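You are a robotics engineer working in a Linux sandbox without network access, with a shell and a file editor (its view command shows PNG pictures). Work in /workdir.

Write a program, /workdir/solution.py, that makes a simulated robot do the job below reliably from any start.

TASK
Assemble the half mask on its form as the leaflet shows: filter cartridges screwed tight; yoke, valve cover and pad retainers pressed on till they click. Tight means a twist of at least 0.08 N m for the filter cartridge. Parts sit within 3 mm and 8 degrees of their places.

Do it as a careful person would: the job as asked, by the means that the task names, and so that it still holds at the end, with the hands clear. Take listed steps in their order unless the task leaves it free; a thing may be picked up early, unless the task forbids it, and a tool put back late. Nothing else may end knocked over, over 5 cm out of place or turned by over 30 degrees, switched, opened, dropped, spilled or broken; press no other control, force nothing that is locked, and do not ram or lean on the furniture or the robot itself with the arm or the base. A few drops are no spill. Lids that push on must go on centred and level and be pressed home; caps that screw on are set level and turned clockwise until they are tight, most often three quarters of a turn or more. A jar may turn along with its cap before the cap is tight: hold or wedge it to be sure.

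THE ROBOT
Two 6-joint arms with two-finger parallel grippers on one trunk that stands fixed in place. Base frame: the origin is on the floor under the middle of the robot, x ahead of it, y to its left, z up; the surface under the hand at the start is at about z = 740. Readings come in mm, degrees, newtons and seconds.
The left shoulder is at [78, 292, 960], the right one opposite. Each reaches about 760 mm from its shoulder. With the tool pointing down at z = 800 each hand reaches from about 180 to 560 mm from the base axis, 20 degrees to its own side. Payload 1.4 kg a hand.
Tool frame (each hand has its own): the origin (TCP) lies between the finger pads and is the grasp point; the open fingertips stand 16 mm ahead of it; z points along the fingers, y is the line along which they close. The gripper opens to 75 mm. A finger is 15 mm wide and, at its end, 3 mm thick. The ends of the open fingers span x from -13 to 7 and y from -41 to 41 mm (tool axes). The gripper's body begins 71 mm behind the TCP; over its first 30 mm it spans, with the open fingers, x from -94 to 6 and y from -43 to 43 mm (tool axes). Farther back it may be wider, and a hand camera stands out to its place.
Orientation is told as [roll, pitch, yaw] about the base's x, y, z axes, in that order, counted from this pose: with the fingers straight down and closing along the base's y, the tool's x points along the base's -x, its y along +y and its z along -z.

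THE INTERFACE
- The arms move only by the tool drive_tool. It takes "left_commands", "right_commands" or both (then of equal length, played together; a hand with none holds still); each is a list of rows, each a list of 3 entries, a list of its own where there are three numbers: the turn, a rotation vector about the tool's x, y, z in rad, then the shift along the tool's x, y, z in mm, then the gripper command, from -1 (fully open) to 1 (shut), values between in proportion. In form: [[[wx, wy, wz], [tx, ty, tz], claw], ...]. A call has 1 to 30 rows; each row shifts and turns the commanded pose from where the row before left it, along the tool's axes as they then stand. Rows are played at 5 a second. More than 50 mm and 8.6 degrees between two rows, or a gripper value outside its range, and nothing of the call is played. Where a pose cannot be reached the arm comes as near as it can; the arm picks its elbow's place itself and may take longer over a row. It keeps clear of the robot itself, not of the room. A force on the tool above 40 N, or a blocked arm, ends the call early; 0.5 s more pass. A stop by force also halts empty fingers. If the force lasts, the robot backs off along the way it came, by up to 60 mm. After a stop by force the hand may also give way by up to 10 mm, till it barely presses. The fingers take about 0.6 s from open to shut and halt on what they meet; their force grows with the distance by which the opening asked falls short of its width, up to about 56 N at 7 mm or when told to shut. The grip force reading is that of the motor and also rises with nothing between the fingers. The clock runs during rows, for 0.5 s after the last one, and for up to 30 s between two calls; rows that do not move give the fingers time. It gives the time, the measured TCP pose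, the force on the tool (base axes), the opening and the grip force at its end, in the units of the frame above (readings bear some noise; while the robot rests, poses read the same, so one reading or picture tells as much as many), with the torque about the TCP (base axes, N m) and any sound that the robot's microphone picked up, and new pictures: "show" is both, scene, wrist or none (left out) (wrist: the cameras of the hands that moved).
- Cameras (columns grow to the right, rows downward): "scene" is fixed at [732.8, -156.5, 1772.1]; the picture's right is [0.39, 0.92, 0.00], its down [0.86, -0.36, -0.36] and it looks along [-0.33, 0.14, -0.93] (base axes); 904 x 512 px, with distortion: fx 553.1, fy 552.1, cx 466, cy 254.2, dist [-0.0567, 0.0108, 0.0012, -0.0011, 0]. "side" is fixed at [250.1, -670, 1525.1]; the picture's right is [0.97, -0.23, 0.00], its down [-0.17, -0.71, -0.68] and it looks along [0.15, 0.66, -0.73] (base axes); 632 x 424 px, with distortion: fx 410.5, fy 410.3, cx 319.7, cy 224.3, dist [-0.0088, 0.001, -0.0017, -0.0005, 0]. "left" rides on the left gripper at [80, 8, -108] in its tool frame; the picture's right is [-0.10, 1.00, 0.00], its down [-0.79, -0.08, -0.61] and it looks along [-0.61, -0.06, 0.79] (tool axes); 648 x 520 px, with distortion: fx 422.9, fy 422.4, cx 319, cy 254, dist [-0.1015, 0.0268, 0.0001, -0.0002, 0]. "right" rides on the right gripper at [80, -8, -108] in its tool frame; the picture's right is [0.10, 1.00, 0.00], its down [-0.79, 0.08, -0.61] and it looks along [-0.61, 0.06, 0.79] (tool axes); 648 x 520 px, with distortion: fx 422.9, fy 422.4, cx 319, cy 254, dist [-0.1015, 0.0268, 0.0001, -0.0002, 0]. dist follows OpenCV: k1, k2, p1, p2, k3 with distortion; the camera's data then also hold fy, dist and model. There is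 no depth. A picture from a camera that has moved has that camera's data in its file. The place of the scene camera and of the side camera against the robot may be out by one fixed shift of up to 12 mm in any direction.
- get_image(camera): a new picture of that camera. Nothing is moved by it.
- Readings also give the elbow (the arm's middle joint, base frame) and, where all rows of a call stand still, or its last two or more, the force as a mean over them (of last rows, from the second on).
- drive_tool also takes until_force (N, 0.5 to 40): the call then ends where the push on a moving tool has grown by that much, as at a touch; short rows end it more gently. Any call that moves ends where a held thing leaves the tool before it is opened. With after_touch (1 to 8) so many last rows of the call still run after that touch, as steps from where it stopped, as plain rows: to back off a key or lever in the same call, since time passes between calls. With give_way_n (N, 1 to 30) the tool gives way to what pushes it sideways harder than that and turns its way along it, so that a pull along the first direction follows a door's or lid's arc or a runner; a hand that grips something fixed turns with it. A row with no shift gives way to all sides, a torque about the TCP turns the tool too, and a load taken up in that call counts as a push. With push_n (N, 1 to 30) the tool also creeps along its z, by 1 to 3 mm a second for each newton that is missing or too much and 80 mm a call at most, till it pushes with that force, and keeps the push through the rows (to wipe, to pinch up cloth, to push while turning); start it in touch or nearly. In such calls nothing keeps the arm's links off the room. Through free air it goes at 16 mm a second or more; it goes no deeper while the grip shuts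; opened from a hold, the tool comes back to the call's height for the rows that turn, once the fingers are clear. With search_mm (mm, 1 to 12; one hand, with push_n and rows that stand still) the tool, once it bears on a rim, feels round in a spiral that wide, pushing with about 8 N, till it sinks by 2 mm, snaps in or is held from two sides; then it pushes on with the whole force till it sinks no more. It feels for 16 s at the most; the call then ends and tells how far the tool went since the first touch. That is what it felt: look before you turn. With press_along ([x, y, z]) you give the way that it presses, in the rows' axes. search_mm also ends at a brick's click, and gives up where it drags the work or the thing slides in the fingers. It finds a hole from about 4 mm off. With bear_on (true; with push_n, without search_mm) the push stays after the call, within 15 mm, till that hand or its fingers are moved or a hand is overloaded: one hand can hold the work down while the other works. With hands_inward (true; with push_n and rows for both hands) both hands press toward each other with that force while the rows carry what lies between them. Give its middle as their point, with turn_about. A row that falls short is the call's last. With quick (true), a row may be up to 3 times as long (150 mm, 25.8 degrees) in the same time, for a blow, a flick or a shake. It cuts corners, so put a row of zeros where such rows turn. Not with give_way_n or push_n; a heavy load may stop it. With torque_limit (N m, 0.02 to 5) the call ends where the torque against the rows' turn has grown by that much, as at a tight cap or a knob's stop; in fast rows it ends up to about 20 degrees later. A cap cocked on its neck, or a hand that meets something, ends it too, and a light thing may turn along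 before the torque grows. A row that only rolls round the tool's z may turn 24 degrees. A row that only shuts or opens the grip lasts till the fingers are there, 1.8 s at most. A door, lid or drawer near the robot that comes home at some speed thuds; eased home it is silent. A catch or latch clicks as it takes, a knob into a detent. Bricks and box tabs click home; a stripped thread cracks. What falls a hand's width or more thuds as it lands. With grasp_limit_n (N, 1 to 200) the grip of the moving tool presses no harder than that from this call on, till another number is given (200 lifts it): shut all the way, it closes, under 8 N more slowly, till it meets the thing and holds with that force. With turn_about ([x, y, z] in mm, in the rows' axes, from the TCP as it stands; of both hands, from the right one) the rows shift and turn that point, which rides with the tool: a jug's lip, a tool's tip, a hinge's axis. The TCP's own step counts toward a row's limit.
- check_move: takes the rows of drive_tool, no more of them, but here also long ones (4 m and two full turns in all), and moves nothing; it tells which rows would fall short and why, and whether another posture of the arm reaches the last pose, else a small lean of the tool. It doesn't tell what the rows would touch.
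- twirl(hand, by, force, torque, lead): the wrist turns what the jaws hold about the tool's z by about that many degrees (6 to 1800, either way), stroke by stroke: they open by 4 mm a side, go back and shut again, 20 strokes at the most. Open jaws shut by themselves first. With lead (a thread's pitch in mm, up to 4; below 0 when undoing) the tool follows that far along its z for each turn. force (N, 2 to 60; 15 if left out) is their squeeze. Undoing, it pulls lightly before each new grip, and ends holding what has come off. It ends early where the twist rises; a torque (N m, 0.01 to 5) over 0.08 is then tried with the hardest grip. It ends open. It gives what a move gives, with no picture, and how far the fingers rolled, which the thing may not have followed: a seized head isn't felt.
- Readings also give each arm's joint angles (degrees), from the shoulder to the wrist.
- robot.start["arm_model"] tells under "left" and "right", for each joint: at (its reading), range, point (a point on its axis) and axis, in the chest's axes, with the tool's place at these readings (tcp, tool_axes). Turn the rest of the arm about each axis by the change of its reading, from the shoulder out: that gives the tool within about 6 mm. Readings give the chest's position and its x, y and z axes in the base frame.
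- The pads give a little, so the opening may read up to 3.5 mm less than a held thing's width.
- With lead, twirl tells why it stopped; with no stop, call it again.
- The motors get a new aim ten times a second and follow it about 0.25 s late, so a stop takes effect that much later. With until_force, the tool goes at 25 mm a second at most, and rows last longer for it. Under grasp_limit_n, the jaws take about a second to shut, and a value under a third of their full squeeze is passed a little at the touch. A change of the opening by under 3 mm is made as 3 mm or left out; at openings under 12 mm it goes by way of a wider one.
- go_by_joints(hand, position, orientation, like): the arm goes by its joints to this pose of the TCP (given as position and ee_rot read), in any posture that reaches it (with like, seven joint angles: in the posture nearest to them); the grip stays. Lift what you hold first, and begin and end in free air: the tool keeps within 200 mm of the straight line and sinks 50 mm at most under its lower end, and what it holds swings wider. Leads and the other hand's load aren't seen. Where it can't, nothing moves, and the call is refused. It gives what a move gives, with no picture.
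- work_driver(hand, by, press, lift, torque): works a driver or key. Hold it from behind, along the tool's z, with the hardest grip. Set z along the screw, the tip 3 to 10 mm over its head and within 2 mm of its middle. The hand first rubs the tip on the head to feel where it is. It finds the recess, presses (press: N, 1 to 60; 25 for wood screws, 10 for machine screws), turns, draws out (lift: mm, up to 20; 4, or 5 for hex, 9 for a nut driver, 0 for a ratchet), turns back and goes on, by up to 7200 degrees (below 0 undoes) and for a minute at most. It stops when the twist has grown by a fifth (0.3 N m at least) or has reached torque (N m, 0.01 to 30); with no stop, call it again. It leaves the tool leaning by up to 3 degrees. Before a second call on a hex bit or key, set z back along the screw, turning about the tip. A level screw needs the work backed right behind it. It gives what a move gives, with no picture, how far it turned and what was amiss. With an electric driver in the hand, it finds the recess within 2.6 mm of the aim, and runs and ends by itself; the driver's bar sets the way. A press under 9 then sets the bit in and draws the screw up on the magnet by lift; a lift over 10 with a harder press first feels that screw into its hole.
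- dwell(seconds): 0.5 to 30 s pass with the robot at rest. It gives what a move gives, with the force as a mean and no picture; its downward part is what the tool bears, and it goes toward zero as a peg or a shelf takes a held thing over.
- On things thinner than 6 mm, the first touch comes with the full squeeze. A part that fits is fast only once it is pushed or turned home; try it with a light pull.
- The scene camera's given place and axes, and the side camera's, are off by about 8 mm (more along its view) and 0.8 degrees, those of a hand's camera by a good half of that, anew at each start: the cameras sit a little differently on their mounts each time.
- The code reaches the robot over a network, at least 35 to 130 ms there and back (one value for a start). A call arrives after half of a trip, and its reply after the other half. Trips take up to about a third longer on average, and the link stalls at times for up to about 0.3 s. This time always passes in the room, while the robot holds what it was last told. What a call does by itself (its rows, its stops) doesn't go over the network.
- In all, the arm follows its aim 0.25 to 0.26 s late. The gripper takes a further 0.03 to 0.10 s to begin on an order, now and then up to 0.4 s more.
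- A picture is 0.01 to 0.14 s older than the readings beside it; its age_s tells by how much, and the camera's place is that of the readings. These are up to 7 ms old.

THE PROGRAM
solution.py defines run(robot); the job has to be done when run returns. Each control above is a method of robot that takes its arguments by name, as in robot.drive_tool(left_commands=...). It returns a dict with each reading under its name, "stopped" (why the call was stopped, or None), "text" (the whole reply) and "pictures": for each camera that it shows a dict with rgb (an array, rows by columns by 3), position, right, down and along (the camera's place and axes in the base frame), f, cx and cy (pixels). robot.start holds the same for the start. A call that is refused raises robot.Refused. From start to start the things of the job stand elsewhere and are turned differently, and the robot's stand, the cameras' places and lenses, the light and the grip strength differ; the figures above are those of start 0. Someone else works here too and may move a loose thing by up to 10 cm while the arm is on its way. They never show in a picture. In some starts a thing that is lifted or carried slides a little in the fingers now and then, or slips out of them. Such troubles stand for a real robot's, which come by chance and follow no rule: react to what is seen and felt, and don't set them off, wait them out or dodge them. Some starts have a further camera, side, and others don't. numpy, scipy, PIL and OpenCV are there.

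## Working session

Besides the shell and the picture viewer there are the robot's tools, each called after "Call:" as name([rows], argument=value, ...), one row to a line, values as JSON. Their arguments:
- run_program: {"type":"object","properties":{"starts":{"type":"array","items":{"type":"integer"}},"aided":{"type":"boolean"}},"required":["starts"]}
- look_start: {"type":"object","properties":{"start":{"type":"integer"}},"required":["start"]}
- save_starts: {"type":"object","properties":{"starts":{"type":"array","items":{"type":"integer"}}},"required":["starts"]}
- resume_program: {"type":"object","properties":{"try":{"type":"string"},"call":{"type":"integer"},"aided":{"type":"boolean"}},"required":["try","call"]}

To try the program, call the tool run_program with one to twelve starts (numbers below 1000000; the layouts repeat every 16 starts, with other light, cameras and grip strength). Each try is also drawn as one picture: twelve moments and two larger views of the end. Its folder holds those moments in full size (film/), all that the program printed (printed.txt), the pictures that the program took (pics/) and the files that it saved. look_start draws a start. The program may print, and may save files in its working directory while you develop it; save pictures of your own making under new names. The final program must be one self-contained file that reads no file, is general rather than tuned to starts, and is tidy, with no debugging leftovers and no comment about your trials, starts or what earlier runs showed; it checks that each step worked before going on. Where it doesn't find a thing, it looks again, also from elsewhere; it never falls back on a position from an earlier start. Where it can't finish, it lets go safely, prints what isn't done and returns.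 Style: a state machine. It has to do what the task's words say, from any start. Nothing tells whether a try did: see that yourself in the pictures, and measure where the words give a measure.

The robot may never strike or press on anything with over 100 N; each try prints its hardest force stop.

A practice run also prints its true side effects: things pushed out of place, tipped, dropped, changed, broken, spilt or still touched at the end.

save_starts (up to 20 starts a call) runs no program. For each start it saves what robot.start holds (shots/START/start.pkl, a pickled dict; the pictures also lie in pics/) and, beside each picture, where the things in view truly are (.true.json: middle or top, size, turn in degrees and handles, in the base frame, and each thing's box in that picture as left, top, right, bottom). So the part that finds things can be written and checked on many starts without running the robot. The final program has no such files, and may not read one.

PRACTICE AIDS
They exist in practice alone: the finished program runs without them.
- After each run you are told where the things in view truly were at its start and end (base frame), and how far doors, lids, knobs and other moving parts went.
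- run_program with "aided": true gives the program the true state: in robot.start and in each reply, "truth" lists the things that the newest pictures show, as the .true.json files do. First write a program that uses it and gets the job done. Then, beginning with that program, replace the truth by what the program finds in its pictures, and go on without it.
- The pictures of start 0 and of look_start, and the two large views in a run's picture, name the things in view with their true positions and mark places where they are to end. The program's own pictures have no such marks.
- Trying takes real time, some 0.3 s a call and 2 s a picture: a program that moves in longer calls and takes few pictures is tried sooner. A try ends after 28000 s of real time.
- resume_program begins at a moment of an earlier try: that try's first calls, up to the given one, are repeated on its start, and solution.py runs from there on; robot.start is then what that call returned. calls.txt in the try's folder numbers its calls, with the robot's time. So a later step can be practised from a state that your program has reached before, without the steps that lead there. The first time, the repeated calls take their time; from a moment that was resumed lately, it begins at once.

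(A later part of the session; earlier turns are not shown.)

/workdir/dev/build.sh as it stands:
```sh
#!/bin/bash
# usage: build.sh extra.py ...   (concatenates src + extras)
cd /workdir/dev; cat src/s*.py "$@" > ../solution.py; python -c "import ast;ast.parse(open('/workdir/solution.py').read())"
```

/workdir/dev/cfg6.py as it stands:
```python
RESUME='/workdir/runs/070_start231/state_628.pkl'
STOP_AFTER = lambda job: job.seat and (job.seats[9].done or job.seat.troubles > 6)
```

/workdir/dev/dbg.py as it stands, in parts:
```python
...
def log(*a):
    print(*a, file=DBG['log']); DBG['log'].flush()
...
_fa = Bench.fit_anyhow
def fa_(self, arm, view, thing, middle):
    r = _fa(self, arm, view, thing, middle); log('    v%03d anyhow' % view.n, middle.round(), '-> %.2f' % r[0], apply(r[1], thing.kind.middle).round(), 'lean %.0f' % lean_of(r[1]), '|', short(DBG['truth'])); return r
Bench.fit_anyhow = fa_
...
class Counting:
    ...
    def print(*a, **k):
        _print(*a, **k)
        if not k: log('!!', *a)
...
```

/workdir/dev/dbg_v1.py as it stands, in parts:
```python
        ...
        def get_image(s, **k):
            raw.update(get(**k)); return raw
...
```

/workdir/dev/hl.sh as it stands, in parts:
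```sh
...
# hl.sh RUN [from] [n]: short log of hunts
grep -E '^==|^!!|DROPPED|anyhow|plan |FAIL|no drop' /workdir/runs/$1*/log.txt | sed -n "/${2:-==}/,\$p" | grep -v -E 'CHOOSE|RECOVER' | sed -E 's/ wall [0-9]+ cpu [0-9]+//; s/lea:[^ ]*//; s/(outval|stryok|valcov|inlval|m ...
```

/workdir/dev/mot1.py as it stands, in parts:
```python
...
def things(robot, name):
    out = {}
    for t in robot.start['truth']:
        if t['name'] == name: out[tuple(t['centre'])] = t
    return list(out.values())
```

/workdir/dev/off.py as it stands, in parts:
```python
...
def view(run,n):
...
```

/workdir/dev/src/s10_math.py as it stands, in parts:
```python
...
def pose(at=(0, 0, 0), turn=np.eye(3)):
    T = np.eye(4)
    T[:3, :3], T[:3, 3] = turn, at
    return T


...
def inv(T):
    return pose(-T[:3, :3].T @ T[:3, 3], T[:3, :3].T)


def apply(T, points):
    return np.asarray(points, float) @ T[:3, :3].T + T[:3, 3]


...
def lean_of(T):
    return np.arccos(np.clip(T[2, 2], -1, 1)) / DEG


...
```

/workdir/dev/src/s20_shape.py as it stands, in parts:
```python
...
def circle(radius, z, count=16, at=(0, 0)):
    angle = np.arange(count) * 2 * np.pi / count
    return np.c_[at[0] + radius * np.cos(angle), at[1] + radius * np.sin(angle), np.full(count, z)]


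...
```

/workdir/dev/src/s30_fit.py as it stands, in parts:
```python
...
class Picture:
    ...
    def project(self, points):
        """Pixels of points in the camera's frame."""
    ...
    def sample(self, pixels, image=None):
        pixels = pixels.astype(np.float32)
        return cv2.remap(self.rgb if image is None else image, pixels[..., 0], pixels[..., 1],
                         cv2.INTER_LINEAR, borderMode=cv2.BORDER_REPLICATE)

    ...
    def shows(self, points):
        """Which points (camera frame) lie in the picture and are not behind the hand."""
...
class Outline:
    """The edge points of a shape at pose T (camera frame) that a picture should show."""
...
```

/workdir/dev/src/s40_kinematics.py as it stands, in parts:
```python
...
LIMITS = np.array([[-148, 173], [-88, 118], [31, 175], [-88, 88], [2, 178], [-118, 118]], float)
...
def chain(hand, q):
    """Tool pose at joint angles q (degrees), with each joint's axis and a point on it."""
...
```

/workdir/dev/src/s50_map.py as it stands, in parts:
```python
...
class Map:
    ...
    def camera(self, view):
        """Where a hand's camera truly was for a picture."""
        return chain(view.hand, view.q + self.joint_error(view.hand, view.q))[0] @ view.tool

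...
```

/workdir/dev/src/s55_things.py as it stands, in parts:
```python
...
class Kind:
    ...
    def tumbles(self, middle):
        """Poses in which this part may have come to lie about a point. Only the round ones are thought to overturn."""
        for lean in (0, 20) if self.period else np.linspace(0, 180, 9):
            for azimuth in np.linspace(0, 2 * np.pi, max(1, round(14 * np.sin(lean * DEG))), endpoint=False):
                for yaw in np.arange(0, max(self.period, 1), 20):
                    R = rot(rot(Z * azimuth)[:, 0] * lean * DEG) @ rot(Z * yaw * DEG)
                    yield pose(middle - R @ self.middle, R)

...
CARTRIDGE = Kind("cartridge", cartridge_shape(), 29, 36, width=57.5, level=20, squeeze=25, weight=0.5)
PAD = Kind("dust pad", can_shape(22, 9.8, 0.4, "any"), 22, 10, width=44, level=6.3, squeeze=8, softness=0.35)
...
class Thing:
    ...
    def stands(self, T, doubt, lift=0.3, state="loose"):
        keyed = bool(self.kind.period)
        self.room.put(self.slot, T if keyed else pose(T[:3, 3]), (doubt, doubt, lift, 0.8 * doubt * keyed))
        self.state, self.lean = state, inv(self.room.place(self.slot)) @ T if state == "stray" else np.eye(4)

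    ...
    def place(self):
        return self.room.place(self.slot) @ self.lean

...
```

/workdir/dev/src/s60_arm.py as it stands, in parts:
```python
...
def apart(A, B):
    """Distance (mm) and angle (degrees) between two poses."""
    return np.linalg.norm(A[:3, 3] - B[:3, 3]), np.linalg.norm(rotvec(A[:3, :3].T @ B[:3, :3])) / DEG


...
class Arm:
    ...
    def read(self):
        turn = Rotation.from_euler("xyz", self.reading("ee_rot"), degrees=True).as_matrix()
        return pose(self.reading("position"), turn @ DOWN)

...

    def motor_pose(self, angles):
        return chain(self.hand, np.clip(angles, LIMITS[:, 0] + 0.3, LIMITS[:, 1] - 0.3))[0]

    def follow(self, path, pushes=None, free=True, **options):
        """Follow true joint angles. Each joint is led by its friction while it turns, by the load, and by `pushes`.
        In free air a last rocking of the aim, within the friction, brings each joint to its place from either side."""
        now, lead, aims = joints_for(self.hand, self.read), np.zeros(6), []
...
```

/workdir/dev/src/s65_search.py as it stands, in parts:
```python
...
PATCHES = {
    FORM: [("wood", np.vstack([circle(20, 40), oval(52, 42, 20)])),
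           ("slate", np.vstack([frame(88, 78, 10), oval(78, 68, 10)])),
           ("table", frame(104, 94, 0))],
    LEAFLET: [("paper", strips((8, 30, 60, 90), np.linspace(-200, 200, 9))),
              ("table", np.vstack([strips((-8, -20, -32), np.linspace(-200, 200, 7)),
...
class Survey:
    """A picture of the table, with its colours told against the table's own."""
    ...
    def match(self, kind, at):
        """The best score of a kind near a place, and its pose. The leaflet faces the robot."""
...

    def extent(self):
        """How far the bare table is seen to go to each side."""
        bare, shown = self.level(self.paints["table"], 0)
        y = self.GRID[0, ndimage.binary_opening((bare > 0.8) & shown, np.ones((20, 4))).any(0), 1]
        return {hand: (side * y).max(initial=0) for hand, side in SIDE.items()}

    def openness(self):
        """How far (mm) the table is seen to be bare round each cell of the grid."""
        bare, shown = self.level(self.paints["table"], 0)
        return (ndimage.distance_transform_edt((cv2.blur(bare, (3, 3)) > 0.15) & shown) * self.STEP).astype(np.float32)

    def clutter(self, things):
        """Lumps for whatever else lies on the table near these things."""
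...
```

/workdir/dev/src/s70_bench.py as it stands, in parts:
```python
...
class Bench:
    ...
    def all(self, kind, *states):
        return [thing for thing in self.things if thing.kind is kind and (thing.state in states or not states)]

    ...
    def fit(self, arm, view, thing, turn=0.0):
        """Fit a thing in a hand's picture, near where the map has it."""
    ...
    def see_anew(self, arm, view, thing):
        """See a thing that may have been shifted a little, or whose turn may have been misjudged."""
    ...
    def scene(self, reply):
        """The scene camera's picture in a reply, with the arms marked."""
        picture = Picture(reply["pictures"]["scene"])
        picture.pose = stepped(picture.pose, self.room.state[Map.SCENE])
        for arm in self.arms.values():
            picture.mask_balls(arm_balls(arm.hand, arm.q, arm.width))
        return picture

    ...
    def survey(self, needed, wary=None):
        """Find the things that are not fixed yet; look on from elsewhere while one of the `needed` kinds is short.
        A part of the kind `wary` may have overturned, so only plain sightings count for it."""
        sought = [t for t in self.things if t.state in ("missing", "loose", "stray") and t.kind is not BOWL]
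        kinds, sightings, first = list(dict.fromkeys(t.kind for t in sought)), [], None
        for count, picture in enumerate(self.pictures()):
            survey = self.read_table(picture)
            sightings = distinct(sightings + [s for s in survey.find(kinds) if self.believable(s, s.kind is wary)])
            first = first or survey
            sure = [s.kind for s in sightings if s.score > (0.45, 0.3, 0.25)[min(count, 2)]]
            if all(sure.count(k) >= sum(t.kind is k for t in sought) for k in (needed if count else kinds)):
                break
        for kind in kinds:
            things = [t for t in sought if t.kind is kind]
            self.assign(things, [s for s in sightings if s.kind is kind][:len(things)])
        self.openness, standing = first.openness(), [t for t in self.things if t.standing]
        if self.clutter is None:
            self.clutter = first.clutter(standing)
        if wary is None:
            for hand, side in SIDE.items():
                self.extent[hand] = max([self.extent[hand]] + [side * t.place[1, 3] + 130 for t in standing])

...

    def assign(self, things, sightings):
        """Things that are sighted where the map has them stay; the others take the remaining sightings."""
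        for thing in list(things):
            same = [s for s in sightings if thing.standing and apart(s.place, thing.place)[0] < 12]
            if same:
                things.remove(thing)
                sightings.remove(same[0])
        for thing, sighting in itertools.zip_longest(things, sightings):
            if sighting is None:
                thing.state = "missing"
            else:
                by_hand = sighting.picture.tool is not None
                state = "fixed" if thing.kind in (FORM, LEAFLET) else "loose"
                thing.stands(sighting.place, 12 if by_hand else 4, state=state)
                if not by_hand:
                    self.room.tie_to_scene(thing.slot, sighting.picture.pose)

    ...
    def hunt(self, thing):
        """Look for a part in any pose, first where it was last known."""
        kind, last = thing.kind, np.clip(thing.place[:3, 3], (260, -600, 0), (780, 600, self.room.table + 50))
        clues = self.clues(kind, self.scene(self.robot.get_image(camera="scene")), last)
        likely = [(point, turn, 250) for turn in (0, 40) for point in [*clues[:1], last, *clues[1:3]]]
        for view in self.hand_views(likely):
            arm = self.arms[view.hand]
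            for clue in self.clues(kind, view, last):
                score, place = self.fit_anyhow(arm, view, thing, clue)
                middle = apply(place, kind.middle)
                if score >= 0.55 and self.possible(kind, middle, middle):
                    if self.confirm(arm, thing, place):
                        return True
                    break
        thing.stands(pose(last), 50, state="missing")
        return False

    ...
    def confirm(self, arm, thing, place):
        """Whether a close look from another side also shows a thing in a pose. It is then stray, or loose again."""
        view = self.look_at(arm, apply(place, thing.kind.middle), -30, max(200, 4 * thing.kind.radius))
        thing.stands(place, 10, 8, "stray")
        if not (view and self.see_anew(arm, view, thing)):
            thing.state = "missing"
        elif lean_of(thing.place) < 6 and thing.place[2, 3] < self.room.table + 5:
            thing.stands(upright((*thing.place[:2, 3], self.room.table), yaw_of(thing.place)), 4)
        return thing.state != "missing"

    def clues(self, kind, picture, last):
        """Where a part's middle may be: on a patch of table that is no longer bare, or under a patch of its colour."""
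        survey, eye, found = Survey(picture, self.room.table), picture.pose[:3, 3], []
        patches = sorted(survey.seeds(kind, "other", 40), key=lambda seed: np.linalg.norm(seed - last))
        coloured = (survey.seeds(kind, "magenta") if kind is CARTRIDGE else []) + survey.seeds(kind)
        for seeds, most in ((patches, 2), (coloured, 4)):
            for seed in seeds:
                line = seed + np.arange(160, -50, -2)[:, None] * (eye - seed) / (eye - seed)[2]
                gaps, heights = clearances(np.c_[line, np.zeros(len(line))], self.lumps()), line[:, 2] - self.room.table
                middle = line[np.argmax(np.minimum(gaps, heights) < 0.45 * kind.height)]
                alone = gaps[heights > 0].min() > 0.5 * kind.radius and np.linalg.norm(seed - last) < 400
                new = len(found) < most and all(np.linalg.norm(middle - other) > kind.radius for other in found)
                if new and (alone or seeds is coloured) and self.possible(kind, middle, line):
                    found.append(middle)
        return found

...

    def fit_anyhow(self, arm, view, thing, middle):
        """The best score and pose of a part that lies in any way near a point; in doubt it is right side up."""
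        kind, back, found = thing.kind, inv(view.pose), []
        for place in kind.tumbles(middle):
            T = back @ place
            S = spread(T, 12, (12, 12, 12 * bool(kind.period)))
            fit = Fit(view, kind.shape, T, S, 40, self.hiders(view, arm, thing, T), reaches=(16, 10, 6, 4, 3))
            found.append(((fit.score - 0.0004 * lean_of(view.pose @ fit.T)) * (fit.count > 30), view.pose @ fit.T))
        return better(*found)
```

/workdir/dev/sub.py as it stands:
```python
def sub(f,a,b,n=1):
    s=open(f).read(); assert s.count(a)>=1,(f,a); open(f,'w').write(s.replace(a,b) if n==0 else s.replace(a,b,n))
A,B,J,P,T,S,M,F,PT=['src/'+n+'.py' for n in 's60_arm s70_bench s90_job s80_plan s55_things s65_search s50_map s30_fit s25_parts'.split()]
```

```bash
cd /workdir/dev; cat > _e.py <<'EOF'
from sub import *
sub(A, '''    def motor_pose(self, angles):
        return chain(self.hand, np.clip(angles, LIMITS[:, 0] + 0.3, LIMITS[:, 1] - 0.3))[0]
''', '''    def motor_pose(self, angles):
        """The pose at joint angles kept in their limits. Where the elbow cannot stretch, it falls short, not low."""
        lowest, highest = LIMITS.T + [[0.3], [-0.3]]
        bending = max(lowest[2] - angles[2], 0) * np.array([0, -0.49, 1, -0.51, 0, 0])
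        return chain(self.hand, np.clip(angles + bending, lowest, highest))[0]
''')
EOF
python _e.py; rm _e.py; cat > pad1.py <<'EOF'
from off import *
import re
def tones(v,place,table):
    s=Survey(v,table); seen=apply(s.back@place,PATCHES[PAD][0][1]); px=v.project(seen); sh=v.shows(seen)
    if sh.sum()<5: return None
    w=v.sample(px[None],s.paints['white'])[0][sh]; p=v.sample(px[None],s.paints['paper'])[0][sh]
    g=np.log(v.sample(px[None])[0][sh].mean(-1)+4)
    return '%.2f %.2f | paper %.2f | spread %.2f | n %d'%(w.mean(),np.percentile(w,25),p.mean(),np.ptp(np.percentile(g,(10,90))),sh.sum())
for run in sys.argv[1:]:
    L=open('/workdir/runs/%s/log.txt'%run).read().split('\n'); last=None
    for l in L:
        m=re.match(r'\s+v(\d+) see dust pad OK (s \S+).* at \[(.*?)\]',l)
        if not m: continue
        at=np.array(m[3].split(),float)
        if last is not None and np.linalg.norm(at-last)<2.5 and int(m[1])%3: continue
        last=at
        b,a,v=view(run,int(m[1])); v.pose=b.room.camera(v)
        t=min(b.all(PAD),key=lambda t:np.linalg.norm(b.room.place(t.slot)[:3,3]-at))
        T=np.eye(4); T[:3,3]=at; T=inv(a.drift)@T
        print(run,m[1],m[2],at.round(),t.state,tones(v,T,b.room.table),flush=True)
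EOF
python pad1.py 071_start231 070_start227 070_start229 070_start232 065_start204 065_start210 2>&1 | cut -c1-130
```

```text
071_start231 005 s 0.78 [ 544. -113.  851.] loose 0.03 0.02 | paper 0.12 | spread 0.02 | n 22
071_start231 014 s 0.72 [ 538. -115.  862.] missing 0.02 0.02 | paper 0.11 | spread 0.03 | n 22
071_start231 015 s 0.61 [ 541. -117.  855.] stray 0.00 0.00 | paper 0.05 | spread 0.66 | n 22
071_start231 016 s 0.60 [ 546. -121.  856.] stray 0.07 0.00 | paper 0.23 | spread 0.80 | n 22
071_start231 017 s 0.66 [ 542. -121.  853.] stray 0.02 0.01 | paper 0.13 | spread 0.18 | n 22
071_start231 018 s 0.70 [ 543. -118.  850.] stray 0.00 0.00 | paper 0.01 | spread 1.29 | n 22
071_start231 023 s 0.85 [ 708. -220.  769.] missing 0.07 0.00 | paper 0.22 | spread 0.87 | n 22
071_start231 030 s 0.67 [ 464. -191.  746.] loose 0.01 0.00 | paper 0.07 | spread 0.23 | n 22
070_start227 000 s 0.87 [ 383. -176.  740.] loose 0.74 0.74 | paper 0.73 | spread 0.01 | n 20
070_start227 133 s 0.78 [ 402. -161.  739.] loose 0.48 0.48 | paper 0.89 | spread 0.27 | n 22
070_start227 135 s 0.84 [ 402. -161.  739.] loose 0.36 0.32 | paper 0.98 | spread 0.03 | n 22
070_start227 140 s 0.79 [567. -67. 839.] fixed 0.25 0.21 | paper 0.93 | spread 0.03 | n 22
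070_start227 141 s 0.79 [ 347. -288.  739.] loose 0.00 0.00 | paper 0.10 | spread 0.41 | n 22
070_start227 147 s 0.93 [ 567. -147.  839.] missing 0.93 0.92 | paper 0.80 | spread 0.05 | n 22
070_start227 149 s 0.90 [566. -67. 839.] fixed 0.88 0.87 | paper 0.76 | spread 0.01 | n 20
070_start227 150 s 0.93 [ 566. -148.  839.] fixed 0.96 0.96 | paper 0.83 | spread 0.03 | n 22
070_start227 165 s 0.76 [ 566. -148.  840.] fixed 0.30 0.29 | paper 0.89 | spread 0.16 | n 22
070_start229 000 s 0.91 [490. -61. 740.] loose 0.55 0.03 | paper 0.55 | spread 0.39 | n 19
070_start229 000 s 0.93 [441.  29. 740.] loose 0.63 0.02 | paper 0.58 | spread 0.45 | n 22
070_start229 104 s 0.79 [438.  27. 740.] loose 0.16 0.12 | paper 0.90 | spread 0.06 | n 22
070_start229 105 s 0.83 [438.  27. 740.] loose 0.02 0.02 | paper 0.72 | spread 0.05 | n 22
070_start229 111 s 0.82 [557. 210. 840.] fixed 0.03 0.02 | paper 0.67 | spread 0.05 | n 22
070_start229 114 s 0.74 [486. -64. 740.] loose 0.05 0.01 | paper 0.75 | spread 0.28 | n 22
070_start229 121 s 0.80 [555. 129. 840.] fixed 0.01 0.01 | paper 0.60 | spread 0.04 | n 22
070_start232 000 s 0.88 [ 486. -159.  740.] loose 0.26 0.01 | paper 0.46 | spread 0.36 | n 22
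070_start232 001 s 0.94 [ 336. -212.  740.] loose 0.45 0.07 | paper 0.49 | spread 0.38 | n 22
070_start232 002 s 0.92 [ 486. -162.  740.] loose 0.58 0.53 | paper 0.59 | spread 0.02 | n 22
070_start232 141 s 0.77 [ 338. -214.  738.] loose 0.11 0.01 | paper 0.66 | spread 0.81 | n 22
070_start232 148 s 0.79 [560.  20. 838.] fixed 0.00 0.00 | paper 0.51 | spread 0.08 | n 22
070_start232 149 s 0.68 [ 490. -163.  738.] loose 0.22 0.21 | paper 0.86 | spread 0.30 | n 22
070_start232 150 s 0.75 [ 490. -163.  738.] loose 0.09 0.08 | paper 0.87 | spread 0.04 | n 22
070_start232 155 s 0.83 [557. -61. 838.] missing 0.75 0.71 | paper 0.69 | spread 0.03 | n 20
070_start232 159 s 0.91 [559.  21. 837.] fixed 0.36 0.00 | paper 0.49 | spread 1.25 | n 22
070_start232 161 s 0.70 [558. -61. 837.] fixed 0.06 0.05 | paper 0.83 | spread 0.04 | n 22
070_start232 177 s 0.68 [557. -61. 837.] fixed 0.06 0.06 | paper 0.83 | spread 0.05 | n 22
065_start204 113 s 0.78 [ 642. -368.  742.] loose 0.07 0.00 | paper 0.29 | spread 0.64 | n 22
065_start204 114 s 0.75 [ 641. -368.  742.] loose 0.02 0.00 | paper 0.44 | spread 0.45 | n 22
065_start204 128 s 0.80 [554.   5. 842.] fixed 0.06 0.03 | paper 0.82 | spread 0.06 | n 22
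065_start204 129 s 0.74 [ 671. -503.  742.] loose 0.13 0.01 | paper 0.62 | spread 0.32 | n 22
065_start204 138 s 0.82 [551. -76. 843.] fixed 0.27 0.24 | paper 0.85 | spread 0.04 | n 22
065_start210 000 s 0.87 [ 352. -166.  740.] loose 0.97 0.97 | paper 0.83 | spread 0.01 | n 14
065_start210 106 s 0.79 [ 345. -164.  742.] loose 0.73 0.68 | paper 0.95 | spread 0.02 | n 22
065_start210 108 s 0.83 [ 345. -163.  742.] loose 0.44 0.41 | paper 0.89 | spread 0.03 | n 22
065_start210 113 s 0.78 [544. -92. 841.] fixed 0.31 0.25 | paper 0.94 | spread 0.02 | n 22
065_start210 114 s 0.89 [ 267. -368.  742.] loose 0.17 0.02 | paper 0.81 | spread 0.47 | n 22
065_start210 121 s 0.85 [ 542. -172.  844.] fixed 0.60 0.52 | paper 0.93 | spread 0.10 | n 22
```

```bash
cd /workdir/dev; cat > _e.py <<'EOF'
from sub import *
sub(S, '''    def extent(self):
''', '''    def painted(self, kind, T):
        """Whether a part at T (camera frame) has its colour. Only the pad's outline is fitted without one."""
        pixels = self.picture.project(apply(T, PATCHES[PAD][0][1]))
        return kind is not PAD or self.picture.sample(pixels[None], self.paints["paper"]).mean() > 0.4

    def extent(self):
''')
sub(B, '''        clues = self.clues(kind, self.scene(self.robot.get_image(camera="scene")), last)
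''', '''        clues = self.clues(kind, Survey(self.scene(self.robot.get_image(camera="scene")), self.room.table), last)
''')
sub(B, '''            arm = self.arms[view.hand]
            for clue in self.clues(kind, view, last):
                score, place = self.fit_anyhow(arm, view, thing, clue)
''', '''            arm, survey = self.arms[view.hand], Survey(view, self.room.table)
            for clue in self.clues(kind, survey, last):
                score, place = self.fit_anyhow(arm, survey, thing, clue)
''')
sub(B, '''        if not (view and self.see_anew(arm, view, thing)):
''', '''        fit = view and self.see_anew(arm, view, thing)
        if not (fit and Survey(view, self.room.table).painted(thing.kind, fit.T)):
''')
sub(B, '''    def clues(self, kind, picture, last):''', '''    def clues(self, kind, survey, last):''')
sub(B, '''        survey, eye, found = Survey(picture, self.room.table), picture.pose[:3, 3], []
''', '''        eye, found = survey.picture.pose[:3, 3], []
''')
sub(B, '''    def fit_anyhow(self, arm, view, thing, middle):''', '''    def fit_anyhow(self, arm, survey, thing, middle):''')
sub(B, '''        kind, back, found = thing.kind, inv(view.pose), []
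        for place in kind.tumbles(middle):
            T = back @ place
''', '''        kind, view, found = thing.kind, survey.picture, []
        for place in kind.tumbles(middle):
            T = survey.back @ place
''')
sub(B, '''            found.append(((fit.score - 0.0004 * lean_of(view.pose @ fit.T)) * (fit.count > 30), view.pose @ fit.T))
''', '''            place, credible = view.pose @ fit.T, fit.count > 30 and survey.painted(kind, fit.T)
            found.append(((fit.score - 0.0004 * lean_of(place)) * credible, place))
''')
sub(B, '''        kinds, sightings, first = list(dict.fromkeys(t.kind for t in sought)), [], None
''', '''        kinds, sightings, surveys = list(dict.fromkeys(t.kind for t in sought)), [], []
''')
sub(B, '''            first = first or survey
''', '''            surveys.append(survey)
''')
sub(B, '''[:len(things)])
        self.openness, standing = first.openness(), [t for t in self.things if t.standing]
        if self.clutter is None:
            self.clutter = first.clutter(standing)
''', '''[:len(things)], surveys)
        self.openness, standing = surveys[0].openness(), [t for t in self.things if t.standing]
        if self.clutter is None:
            self.clutter = surveys[0].clutter(standing)
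''')
sub(B, '''    def assign(self, things, sightings):
        """Things that are sighted where the map has them stay; the others take the remaining sightings."""
        for thing in list(things):
            same = [s for s in sightings if thing.standing and apart(s.place, thing.place)[0] < 12]
            if same:
                things.remove(thing)
                sightings.remove(same[0])
''', '''    def assign(self, things, sightings, surveys):
        """Things stay if they are sighted where the map has them, or if no picture shows that place.
        The others take the remaining sightings."""
        for thing in [t for t in things if t.standing]:
            same = [s for s in sightings if apart(s.place, thing.place)[0] < 12]
            rim = apply(thing.place, circle(thing.kind.radius, 0))
            if same or not any(survey.picture.shows(apply(survey.back, rim)).all() for survey in surveys):
                things.remove(thing)
                sightings = [s for s in sightings if not any(s is other for other in same[:1])]
''')
sub(B, '''        for thing, sighting in itertools.zip_longest(things, sightings):''', '''        for thing, sighting in itertools.zip_longest(things, sightings[:len(things)]):''')
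sub(B, '''[s for s in sightings if s.kind is kind][:len(things)], surveys)''', '''[s for s in sightings if s.kind is kind][:len(things)], surveys)''')
EOF
python _e.py; rm _e.py; sed -i 's/def fa_(self, arm, view, thing, middle):/def fa_(self, arm, survey, thing, middle):/; s/r = _fa(self, arm, view, thing, middle); log/view = survey.picture; r = _fa(self, arm, survey, thing, middle); log/' dbg.py; grep -n -A48 "def survey" src/s70_bench.py
```

```text
281:    def survey(self, needed, wary=None):
282-        """Find the things that are not fixed yet; look on from elsewhere while one of the `needed` kinds is short.
283-        A part of the kind `wary` may have overturned, so only plain sightings count for it."""
284-        sought = [t for t in self.things if t.state in ("missing", "loose", "stray") and t.kind is not BOWL]
285-        kinds, sightings, surveys = list(dict.fromkeys(t.kind for t in sought)), [], []
286-        for count, picture in enumerate(self.pictures()):
287-            survey = self.read_table(picture)
288-            sightings = distinct(sightings + [s for s in survey.find(kinds) if self.believable(s, s.kind is wary)])
289-            surveys.append(survey)
290-            sure = [s.kind for s in sightings if s.score > (0.45, 0.3, 0.25)[min(count, 2)]]
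291-            if all(sure.count(k) >= sum(t.kind is k for t in sought) for k in (needed if count else kinds)):
292-                break
293-        for kind in kinds:
294-            things = [t for t in sought if t.kind is kind]
295-            self.assign(things, [s for s in sightings if s.kind is kind][:len(things)], surveys)
296-        self.openness, standing = surveys[0].openness(), [t for t in self.things if t.standing]
297-        if self.clutter is None:
298-            self.clutter = surveys[0].clutter(standing)
299-        if wary is None:
300-            for hand, side in SIDE.items():
301-                self.extent[hand] = max([self.extent[hand]] + [side * t.place[1, 3] + 130 for t in standing])
302-
303-    def disbelieve(self, thing):
304-        """Give up a thing's place: what was sighted there may be something else."""
305-        self.mirages.append((thing.kind, thing.place[:3, 3]))
306-        thing.state = "missing"
307-
308-    def believable(self, sighting, wary):
309-        at = sighting.place[:3, 3]
310-        fixtures = [t for t in self.things if t.state == "fixed" and t.kind in (FORM, LEAFLET)]
311-        known = any(apart(t.place, sighting.place)[0] < 12 for t in self.all(sighting.kind, "loose"))
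312-        mirages = sum(kind is sighting.kind and np.linalg.norm(spot - at) < 25 for kind, spot in self.mirages)
313-        doubtful = wary and not known and (sighting.score < 0.4 or mirages)
314-        return mirages < 2 and not doubtful and not any(covers(t.kind, t.place, at) for t in fixtures)
315-
316-    def assign(self, things, sightings, surveys):
317-        """Things stay if they are sighted where the map has them, or if no picture shows that place.
318-        The others take the remaining sightings."""
319-        for thing in [t for t in things if t.standing]:
320-            same = [s for s in sightings if apart(s.place, thing.place)[0] < 12]
321-            rim = apply(thing.place, circle(thing.kind.radius, 0))
322-            if same or not any(survey.picture.shows(apply(survey.back, rim)).all() for survey in surveys):
323-                things.remove(thing)
324-                sightings = [s for s in sightings if not any(s is other for other in same[:1])]
325-        for thing, sighting in itertools.zip_longest(things, sightings[:len(things)]):
326-            if sighting is None:
327-                thing.state = "missing"
328-            else:
329-                by_hand = sighting.picture.tool is not None
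```

```bash
cd /workdir/dev; cat > _e.py <<'EOF'
from sub import *
sub(B, '''                things.remove(thing)
                sightings = [s for s in sightings if not any(s is other for other in same[:1])]
''', '''                things.remove(thing)
            if same:
                sightings.remove(same[0])
''')
EOF
python _e.py; rm _e.py; ./build.sh dbg.py cfg6.py
```

```text
(no output)
```

Call:
resume_program(try="070_start231", call=628, aided=true)

```text
start 231: the program ran to its end; ended at 1454 s after 160 calls; force stops 0; side effects: none; picture: runs/072_start231/film.png
truly, at the start (base frame, mm): mask facepiece middle [614.0, 17.0, 773.0], turned 180.0 degrees; inlet valve middle [453.0, 62.0, 748.0], turned -72.0 degrees; inlet valve middle [404.0, -163.0, 748.0], turned -98.0 degrees; outlet valve middle [460.0, 116.0, 748.0], turned -98.0 degrees; dust pad middle [378.0, -573.0, 745.0], turned 83.0 degrees; dust pad middle [476.0, -323.0, 745.0], turned 143.0 degrees; valve cover middle [387.0, 79.0, 752.0], turned -154.0 degrees; strap yoke middle [710.0, 213.0, 746.0], turned 143.0 degrees; filter cartridge middle [431.0, -15.0, 758.0], turned -99.0 degrees; pad retainer middle [395.0, -411.0, 747.0], turned 106.0 degrees; filter cartridge middle [388.0, -266.0, 758.0], turned 74.0 degrees; pad retainer middle [653.0, -435.0, 747.0], turned 107.0 degrees; yellow wedge middle [493.0, -759.0, 753.0], turned 180.0 degrees
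truly, at the end (base frame, mm): mask facepiece middle [554.0, -170.0, 783.0], turned -91.0 degrees; outlet valve middle [514.0, -170.0, 820.0], turned -128.0 degrees; dust pad middle [378.0, -573.0, 745.0], turned 83.0 degrees; dust pad middle [476.0, -323.0, 745.0], turned 143.0 degrees; valve cover middle [514.0, -170.0, 821.0], turned 169.0 degrees; strap yoke middle [595.0, -171.0, 808.0], turned 89.0 degrees; filter cartridge middle [557.0, -130.0, 826.0], turned 64.0 degrees; pad retainer middle [395.0, -411.0, 747.0], turned 106.0 degrees; filter cartridge middle [556.0, -210.0, 826.0], turned -103.0 degrees; pad retainer middle [653.0, -435.0, 747.0], turned 107.0 degrees; yellow wedge middle [493.0, -759.0, 753.0], turned 180.0 degrees; red wedge middle [590.0, -759.0, 753.0], turned 0.0 degrees; purple wedge middle [608.0, -873.0, 753.0], turned 177.0 degrees; teal wedge middle [723.0, -759.0, 753.0], turned 180.0 degrees
FETCH: the dust pad is not where it was
FETCH: the dust pad is not where it was
FETCH: the fingers met the dust pad badly, at 0 mm
```

```bash
cd /workdir/dev; cat /workdir/runs/072_start231/log.txt | sed -E 's/ wall [0-9]+ cpu [0-9]+//; s/\| masfac.*//; s/things form.*cartri fix 553,-216/things/' | cut -c1-150 | grep -v -- '-> 0.00' | head -120
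```

```text
== c628 t1009 HUNT dust pad right | 
    v003 anyhow [707.  67. 764.] -> 0.84 [704.  66. 754.] lean 33 
    v004 see dust pad OK s 0.66 n 69 sur 0.6 at [704.2  67.6 745.9] 2.6 drift [-0.  0.  0.]
== c652 t1095 CHOOSE dust pad right 
  plan dust pad [704.21  67.61] -16.6 left tilt 84 w 44 stray 33 spot None
== c652 t1095 FETCH dust pad left 
    v005 see dust pad OK s 0.22 n 40 sur 2.5 at [692.8  63.6 738.5] 2.9 drift [-0. -0.  0.]
== c655 t1101 CHOOSE dust pad left 
  plan dust pad [692.78  63.56] -13.0 left tilt 84 w 44 stray 33 spot None
== c655 t1101 FETCH dust pad left 
      grip [67] moved [-0.  -0.8  0.6]
    v006 see dust pad OK s 0.62 n 74 sur 1.7 at [694.   65.7 743.8] 3.0 drift [-0.  0.  0.]
      settle 1 [ 0.9 -0.3  0.8]
    v007 see dust pad FAIL s 0.40 n 106 sur 1.6 at [694.   65.7 743.8] 3.0 drift [-0.  0.  0.]
!! FETCH: the dust pad is not where it was
== c663 t1112 RECOVER dust pad left 
      grip [75] moved [-0.4 -0.7 -0.5]
== c665 t1117 SURVEY dust pad left 
  things | dust p loo 473,-330 | retain loo 650,-444 | cartri fix 554,-136 | dust p mis 693,65 | retain loo 388,-415 | facepi mis 0,0 clutter 0
== c670 t1131 CHOOSE dust pad left 
== c670 t1131 HUNT dust pad left 
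    v008 anyhow [706.  72. 758.] -> 0.81 [703.  68. 752.] lean 141 
    v009 see dust pad OK s 0.88 n 40 sur 0.5 at [708.6  68.4 754.2] 39.7 drift [-0.  0.  0.]
== c678 t1152 CHOOSE dust pad left 
  plan dust pad [708.61  68.42] -32.0 left tilt -86 w 44 stray 139 spot None
== c678 t1152 FETCH dust pad left 
      grip [67] moved [ 0.7 -0.1  0.4]
    v010 see dust pad FAIL s 0.39 n 107 sur 1.2 at [708.6  68.4 754.2] 39.7 drift [0. 0. 0.]
!! FETCH: the dust pad is not where it was
== c681 t1157 RECOVER dust pad left 
== c683 t1162 SURVEY dust pad left 
  things | dust p loo 473,-330 | retain loo 650,-444 | cartri fix 554,-136 | dust p mis 708,68 | retain loo 388,-415 | facepi mis 0,0 clutter 0
== c688 t1176 CHOOSE dust pad left 
== c688 t1176 HUNT dust pad left 
    v011 anyhow [ 719. -169.  758.] -> 0.77 [ 714. -180.  756.] lean 43 
    v012 anyhow [710.  10. 760.] -> 0.74 [718.   2. 773.] lean 139 
    v012 anyhow [707.  71. 762.] -> 0.81 [711.  85. 768.] lean 90 
    v012 anyhow [713. -51. 758.] -> 0.74 [707. -53. 753.] lean 40 
    v013 anyhow [ 516. -132.  802.] -> 0.61 [ 516. -131.  804.] lean 135 
    v014 see dust pad OK s 0.58 n 47 sur 3.0 at [ 542.4 -144.   827.1] -1.6 drift [-0.  0.  0.]
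    v015 anyhow [710.  10. 760.] -> 0.76 [734.  12. 784.] lean 76 
    v015 anyhow [ 541. -109.  842.] -> 0.79 [ 545. -106.  834.] lean 12 
    v016 see dust pad OK s 0.68 n 107 sur 2.8 at [ 538.9 -110.4  850.2] 0.9 drift [-0.  0.  0.]
== c712 t1254 CHOOSE dust pad left 
  plan dust pad [ 538.9  -110.41] 10.0 right tilt 38 w 44 stray 6 spot None
== c713 t1261 FETCH dust pad right 
    v017 see dust pad OK s 0.68 n 106 sur 2.0 at [ 535.4 -119.   853.2] 0.7 drift [-0.  0.  0.]
== c716 t1268 CHOOSE dust pad right 
  plan dust pad [ 535.42 -119.04] 9.8 right tilt 38 w 44 stray 9 spot None
== c716 t1268 FETCH dust pad right 
    v018 see dust pad OK s 0.65 n 106 sur 0.8 at [ 535.9 -123.8  856.1] 0.5 drift [-0.  0.  0.]
      settle 1 [-0.  -0.3  0.2]
    v019 see dust pad OK s 0.59 n 106 sur 1.9 at [ 534.8 -123.2  850.8] 0.3 drift [-0.  0.  0.]
      settle 2 [-0.   0.5  0.8]
    v020 see dust pad FAIL s 0.50 n 106 sur 1.6 at [ 534.8 -123.2  850.8] 0.3 drift [-0.  0.  0.]
      settle 1 [0.1 0.3 1.1]
    v021 see dust pad OK s 0.56 n 106 sur 1.6 at [ 531.6 -122.1  847.8] 0.5 drift [-0. -0.  0.]
      settle 1 [ 0.1 -0.1 -0.1]
    v022 see dust pad OK s 0.69 n 105 sur 1.3 at [ 529.9 -118.6  847.2] 0.7 drift [0. 0. 0.]
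      settle 2 [ 0.2 -0.   0.4]
    v023 see dust pad OK s 0.61 n 107 sur 0.7 at [ 530.4 -116.7  846. ] 0.8 drift [-0.  0.  0.]
      relax [] moved [-0.1 -1.5  1.2]
      grip [0] moved [-0.2 -0.2 -1.3]
!! FETCH: the fingers met the dust pad badly, at 0 mm
== c744 t1305 RECOVER dust pad right 
== c746 t1309 SURVEY dust pad right 
  things | dust p loo 473,-330 | retain loo 650,-444 | cartri fix 554,-136 | dust p mis 530,-116 | retain loo 388,-415 | facepi mis 0,0 clutter 0
== c751 t1322 CHOOSE dust pad right 
== c751 t1322 HUNT dust pad right 
    v024 anyhow [710.  14. 758.] -> 0.73 [725.   4. 737.] lean 40 
    v024 anyhow [ 524. -133.  850.] -> 0.55 [ 534. -136.  855.] lean 106 
    v025 anyhow [707.  76. 760.] -> 0.68 [713.  74. 768.] lean 63 
    v025 anyhow [ 540. -198.  850.] -> 0.74 [ 543. -216.  855.] lean 20 
    v026 see dust pad OK s 0.65 n 95 sur 1.2 at [ 536.1 -211.1  845.5] -0.3 drift [-0. -0. -0.]
    v028 anyhow [710.  10. 760.] -> 0.68 [731.  13. 787.] lean 79 
    v028 anyhow [ 544. -109.  842.] -> 0.75 [ 544. -101.  843.] lean 44 
    v029 see dust pad OK s 0.75 n 74 sur 1.3 at [ 540.5 -113.1  845. ] -3.4 drift [-0.  0.  0.]
    v030 anyhow [ 543. -108.  850.] -> -0.00 [ 549. -107.  862.] lean 4 
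    v030 anyhow [ 467. -205.  754.] -> 0.55 [ 463. -211.  752.] lean 41 
    v031 anyhow [713. -62. 762.] -> 0.62 [707. -61. 757.] lean 33 
    v032 anyhow [ 574. -160.  850.] -> 0.77 [ 557. -145.  827.] lean 61 
    v032 anyhow [ 376. -584.  744.] -> 0.88 [ 373. -581.  746.] lean 2 
    v033 see dust pad OK s 0.80 n 103 sur 0.2 at [ 372.3 -580.6  741.1] -0.3 drift [ 0. -0.  0.]
== end c788 t1454 wall 369 done 8 troubles [0, 2, 2, 0, 0, 0, 0, 0, 7, 0, 0, 0]
```

```bash
cd /workdir/runs; for f in */log.txt; do n=$(grep -c 'HUNT dust pad' $f); [ $n -gt 0 ] && echo "$f $n: $(grep 'HUNT dust pad' $f | grep -o 'duspad:[^ ]*' | sort -u | tr '\n' ' ')"; done; echo; grep -h -l "dust pad slipped" */printed.txt; echo; cat */printed.txt | grep -o "the [a-z ]* slipped" | sort | uniq -c; cat /workdir/dev/src/s20_shape.py | sed -n 1,60p; grep -n -A16 "def can_shape" /workdir/dev/src/s25_parts.py
```

```text
057_start124/log.txt 3: duspad:582,-21,817/-76/30 
058_start131/log.txt 1: duspad:456,-126,754/-151/153 duspad:557,-81,844/149/0 
058_start132/log.txt 1: duspad:554,-70,849/-166/13 duspad:555,20,844/-64/0 
059_start159/log.txt 2: duspad:360,-144,783/10/84 
070_start227/log.txt 1: duspad:556,-160,844/-112/0 duspad:558,-80,844/-13/0 
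070_start228/log.txt 1: duspad:556,20,844/-75/0 
070_start229/log.txt 1: duspad:556,220,844/-45/0 
070_start230/log.txt 1: duspad:557,-79,844/36/0 
070_start231/log.txt 5: 
070_start232/log.txt 1: duspad:555,-61,844/-76/0 duspad:557,21,844/78/0 
071_start231/log.txt 4: 
072_start231/log.txt 4: 

051_start104/printed.txt
060_start169/printed.txt
066_start217/printed.txt

     10 the cartridge slipped
      3 the dust pad slipped
     10 the facepiece slipped
      2 the inlet valve slipped
      1 the outlet valve slipped
      1 the valve cover slipped


# ---------------------------------------------------------------- edge models

# How the colour changes on leaving a material across its outline (weights on R, G, B).
HUES = {
    "any": (0, 0, 0),
    "dark": (0.33, 0.33, 0.33),
    "light": (-0.33, -0.33, -0.33),
    "yellow": (-0.4, -0.3, 0.9),
    "orange": (-0.9, 0.3, 0.5),
    "blue": (1.1, 0.0, -0.9),
    "teal": (1.3, -0.3, -0.9),
    "magenta": (-0.5, 1.1, -0.3),
    "wood": (-0.9, 0.1, 0.7),
    "grey": (-1.0, 2.0, -1.0),
}
HUE_NAMES = list(HUES)
HUE_WEIGHTS = np.array(list(HUES.values()), np.float32)


def circle(radius, z, count=16, at=(0, 0)):
    angle = np.arange(count) * 2 * np.pi / count
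    return np.c_[at[0] + radius * np.cos(angle), at[1] + radius * np.sin(angle), np.full(count, z)]


class Shape:
    """A rigid body as sharp edges, curved surfaces (for outlines) and solids (for hiding)."""

    def __init__(self):
        self.edges, self.surfaces, self.solids = [], [], []

    def edge(self, points, tangents, face_a, face_b, hue, out=None, weight=1.0):
        """An edge between two faces; with `out` its hue holds even where both faces show."""
        painted = out is not None
        columns = [points, tangents, face_a, face_b, out if painted else np.add(face_a, face_b)]
        columns = [np.broadcast_to(np.asarray(c, float), np.shape(points)) for c in columns]
        self.edges.append((np.stack(columns, 1), HUE_NAMES.index(hue), painted, weight))

    def loop(self, points, face_a, face_b, hue, out=None, weight=1.0):
        """A level edge that runs anticlockwise; its faces and `out` are given as (outward, upward) directions."""
        tangents = unit(np.roll(points, -1, 0) - np.roll(points, 1, 0))
        a, b, out = [d and unit(np.cross(tangents, Z) * d[0] + Z * d[1]) for d in (face_a, face_b, out)]
        self.edge(points, tangents, a, b, hue, out, weight)

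    def ring(self, radius, z, face_a, face_b, hue, at=(0, 0), **options):
        self.loop(circle(radius, z, max(12, int(radius * 3.2)), at), face_a, face_b, hue, **options)

    def line(self, start, end, face_a, face_b, hue, out=None, weight=1.0, step=1.8):
        start, end = np.array(start, float), np.array(end, float)
        n = max(2, int(np.linalg.norm(end - start) / step))
        points = start + (end - start) * (np.arange(n)[:, None] + 0.75) / (n + 0.5)
        self.edge(points, unit(end - start), face_a, face_b, hue, out, weight)

    def surface(self, grid, hue, weight=1.0):
        """A smooth surface as closed rings, from the bottom up, each anticlockwise."""
        around = np.roll(grid, -1, 1) - np.roll(grid, 1, 1)
        normals = unit(np.cross(around, np.gradient(grid, axis=0)))
        self.surfaces.append((grid, normals, HUE_NAMES.index(hue), weight))

100:def can_shape(radius, height, bevel, hue, rings=()):
101-    shape = Shape()
102-    shape.tube(radius, 0, height - bevel)
103-    shape.wall(radius, 0, height - 2 * bevel, hue)
104-    shape.ring(radius, 0, (1, 0), (0, -1), hue)
105-    shape.ring(radius - bevel, height - bevel, (1, 0), (0, 1), hue)
106-    for inner in rings:
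107-        shape.ring(inner, height, (0, 1), (0, 1), "any", out=(1, 0), weight=0.5)
108-    return shape
109-
110-
111-def cartridge_shape():
112-    shape = Shape()
113-    shape.tube(18, 0, 11)
114-    shape.tube(26, 10.2, 31.7)
115-    shape.tube(28.3, 25, 30)
116-    shape.tube(26, 10.2, 35.6, inner=22.7)
```

```bash
cd /workdir/dev; cat > pad2.py <<'EOF'
from off import *
import re
def feats(v,T):
    g=np.log(v.rgb.mean(-1)+4); o=Outline(v,PAD.shape,T)
    if len(o.pixels)<12: return 'few'
    hull=cv2.convexHull(v.project(apply(T,np.vstack([circle(22,0,24),circle(22,9.8,24)]))).astype(np.float32))[:,0]
    c=hull.mean(0); ring=np.vstack([np.linspace(a,b,3,endpoint=False) for a,b in zip(hull,np.roll(hull,-1,0))])
    face=9.8 if (T[:3,2]@T[:3,3])<0 else 0
    P=apply(T,np.vstack([circle(7,face,6),circle(13,face,10),circle(18,face)])); sh=v.shows(P)
    if sh.sum()<8: return 'hidden'
    inner=v.sample(v.project(P)[None],g)[0][sh]
    out=c+(ring-c)*1.2; ok=v.blocked[np.clip(out[:,1],0,519).astype(int),np.clip(out[:,0],0,647).astype(int)]==0
    outer=v.sample(out[None],g)[0][ok]
    return 'in10-out50 %5.2f  in50-out50 %5.2f in25-out75 %5.2f spread %.2f'%(np.percentile(inner,10)-np.median(outer),np.median(inner)-np.median(outer),np.percentile(inner,25)-np.percentile(outer,75),np.ptp(np.percentile(inner,(10,90))))
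for run in sys.argv[1:]:
    L=open('/workdir/runs/%s/log.txt'%run).read().split('\n'); last=None
    for l in L:
        m=re.match(r'\s+v(\d+) anyhow \[(.*?)\] -> (\S+) (\[.*?\]) lean (\d+)',l)
        if m and float(m[3])>=.55:
            b,a,v=view(run,int(m[1])); v.pose=b.room.camera(v); t=b.all(PAD)[1]
            if not b.all(PAD,'missing') or not b.all(CARTRIDGE,'fixed')[1:]: continue
            sc,pl=b.fit_anyhow(a,Survey(v,b.room.table),t,np.array(m[2].split(),float))
            print(run,m[1],'any %.2f'%sc,apply(pl,PAD.middle).round(),'lean %3.0f'%lean_of(pl),feats(v,inv(v.pose)@pl),flush=True)
        m=re.match(r'\s+v(\d+) see dust pad OK (s \S+).* at \[(.*?)\]',l)
        if not m or run[:3] in ('071','072'): continue
        at=np.array(m[3].split(),float)
        if last is not None and np.linalg.norm(at-last)<2.5 and int(m[1])%3: continue
        last=at
        b,a,v=view(run,int(m[1])); t=b.all(PAD)[0]; t.stands(pose(at),2,2); f=b.fit(a,v,t)
        if f.score>.6: print(run,m[1],'see %.2f'%f.score,at.round(),feats(v,f.T),flush=True)
EOF
python pad2.py 072_start231 070_start227 070_start232 065_start204 2>&1 | cut -c1-140
```

```text
072_start231 003 any 0.00 [708.  68. 765.] lean   0 in10-out50 -0.04  in50-out50 -0.02 in25-out75 -0.03 spread 0.03
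072_start231 008 any 0.45 [697.  88. 776.] lean  84 in10-out50 -0.27  in50-out50  0.08 in25-out75 -0.16 spread 0.39
072_start231 011 any 0.00 [ 714. -181.  767.] lean  16 in10-out50 -0.21  in50-out50 -0.02 in25-out75 -0.62 spread 0.54
072_start231 012 any 0.80 [725.   3. 758.] lean  39 in10-out50  0.03  in50-out50  0.05 in25-out75 -0.01 spread 0.04
072_start231 012 any 0.82 [710.  86. 765.] lean  82 in10-out50  0.49  in50-out50  0.56 in25-out75 -0.07 spread 0.09
072_start231 012 any 0.50 [729. -39. 776.] lean  52 in10-out50  0.39  in50-out50  0.51 in25-out75 -0.08 spread 0.14
072_start231 013 any 0.89 [ 520. -122.  796.] lean 151 in10-out50 -0.24  in50-out50 -0.17 in25-out75 -0.23 spread 0.14
072_start231 015 any 0.00 [713.  56. 736.] lean   9 in10-out50 -0.89  in50-out50 -0.03 in25-out75 -0.45 spread 0.98
072_start231 015 any 0.00 [561. -86. 828.] lean  12 in10-out50 -0.05  in50-out50  0.06 in25-out75 -0.11 spread 0.16
072_start231 024 any 0.42 [709.   7. 750.] lean 137 in10-out50 -0.29  in50-out50  0.01 in25-out75 -0.29 spread 0.41
072_start231 024 any 0.00 [ 530. -139.  862.] lean   7 in10-out50 -0.53  in50-out50  0.40 in25-out75  0.04 spread 0.98
072_start231 025 any 0.53 [670. 103. 768.] lean 125 in10-out50 -0.94  in50-out50 -0.89 in25-out75 -1.26 spread 1.17
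072_start231 025 any 0.39 [ 548. -197.  858.] lean  90 in10-out50 -1.04  in50-out50 -0.47 in25-out75 -0.98 spread 1.33
072_start231 028 any 0.00 [719.  -9. 796.] lean   7 in10-out50 -0.04  in50-out50  0.00 in25-out75 -0.01 spread 0.06
072_start231 028 any 0.00 [ 540. -112.  843.] lean   1 in10-out50 -0.01  in50-out50  0.02 in25-out75 -0.06 spread 0.07
072_start231 030 any 0.78 [ 463. -220.  728.] lean  11 in10-out50 -1.25  in50-out50  0.44 in25-out75  0.03 spread 1.70
072_start231 031 any 0.00 [722. -92. 763.] lean   4 in10-out50 -0.00  in50-out50  0.01 in25-out75 -0.01 spread 0.02
072_start231 032 any 0.00 [ 573. -161.  845.] lean   8 in10-out50 -0.13  in50-out50 -0.07 in25-out75 -0.17 spread 0.10
072_start231 032 any 0.69 [ 378. -574.  739.] lean  49 in10-out50 -0.21  in50-out50  0.03 in25-out75 -0.54 spread 0.61
070_start227 000 see 0.87 [ 383. -176.  740.] in10-out50  0.33  in50-out50  0.33 in25-out75  0.27 spread 0.00
070_start227 133 see 0.78 [ 402. -161.  739.] in10-out50  0.50  in50-out50  0.51 in25-out75  0.45 spread 0.02
070_start227 135 see 0.84 [ 402. -161.  739.] in10-out50  0.51  in50-out50  0.53 in25-out75  0.32 spread 0.04
070_start227 140 see 0.78 [567. -67. 839.] in10-out50  0.18  in50-out50  0.19 in25-out75 -0.21 spread 0.02
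070_start227 141 see 0.84 [ 347. -288.  739.] in10-out50  0.10  in50-out50  0.22 in25-out75  0.08 spread 0.26
070_start227 147 see 0.92 [ 567. -147.  839.] in10-out50  0.53  in50-out50  0.54 in25-out75  0.22 spread 0.02
070_start227 149 see 0.92 [566. -67. 839.] in10-out50  0.46  in50-out50  0.46 in25-out75  0.16 spread 0.01
070_start227 150 see 0.93 [ 566. -148.  839.] in10-out50  0.50  in50-out50  0.52 in25-out75  0.22 spread 0.01
070_start227 165 see 0.77 [ 566. -148.  840.] in10-out50  0.24  in50-out50  0.37 in25-out75  0.07 spread 0.15
070_start232 000 see 0.88 [ 486. -159.  740.] in10-out50  0.26  in50-out50  0.26 in25-out75  0.20 spread 0.00
070_start232 001 see 0.95 [ 336. -212.  740.] in10-out50  0.38  in50-out50  0.39 in25-out75  0.38 spread 0.01
070_start232 002 see 0.92 [ 486. -162.  740.] in10-out50  0.37  in50-out50  0.38 in25-out75  0.31 spread 0.00
070_start232 141 see 0.81 [ 338. -214.  738.] in10-out50  0.49  in50-out50  0.53 in25-out75  0.44 spread 0.05
070_start232 148 see 0.80 [560.  20. 838.] in10-out50  0.12  in50-out50  0.14 in25-out75 -0.60 spread 0.07
070_start232 149 see 0.68 [ 490. -163.  738.] in10-out50  0.44  in50-out50  0.45 in25-out75  0.37 spread 0.06
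070_start232 150 see 0.75 [ 490. -163.  738.] in10-out50  0.50  in50-out50  0.51 in25-out75  0.28 spread 0.03
070_start232 155 see 0.84 [557. -61. 838.] in10-out50  0.40  in50-out50  0.41 in25-out75  0.34 spread 0.02
070_start232 159 see 0.71 [559.  21. 837.] in10-out50  0.20  in50-out50  0.60 in25-out75  0.22 spread 0.41
070_start232 161 see 0.71 [558. -61. 837.] in10-out50  0.28  in50-out50  0.29 in25-out75 -0.11 spread 0.04
070_start232 177 see 0.62 [557. -61. 837.] in10-out50  0.29  in50-out50  0.31 in25-out75 -0.11 spread 0.03
065_start204 113 see 0.73 [ 642. -368.  742.] in10-out50 -0.00  in50-out50  0.12 in25-out75 -0.28 spread 0.49
065_start204 114 see 0.74 [ 641. -368.  742.] in10-out50  0.23  in50-out50  0.40 in25-out75 -0.02 spread 0.44
065_start204 128 see 0.88 [554.   5. 842.] in10-out50  0.05  in50-out50  0.09 in25-out75 -0.42 spread 0.06
065_start204 129 see 0.74 [ 671. -503.  742.] in10-out50 -0.04  in50-out50  0.04 in25-out75 -0.15 spread 0.36
065_start204 138 see 0.82 [551. -76. 843.] in10-out50  0.37  in50-out50  0.39 in25-out75 -0.34 spread 0.04
```

```bash
cd /workdir/dev; ls /workdir/runs/072_start231/pics | head -8; ls /workdir/runs/072_start231/pics | grep -c -E 'left|right'; ls /workdir/runs/072_start231/v*.pkl | wc -l
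```

```text
684_right.json
684_right.png
685_scene.json
685_scene.png
690_right.json
690_right.png
696_right.json
696_right.png
70
34
```

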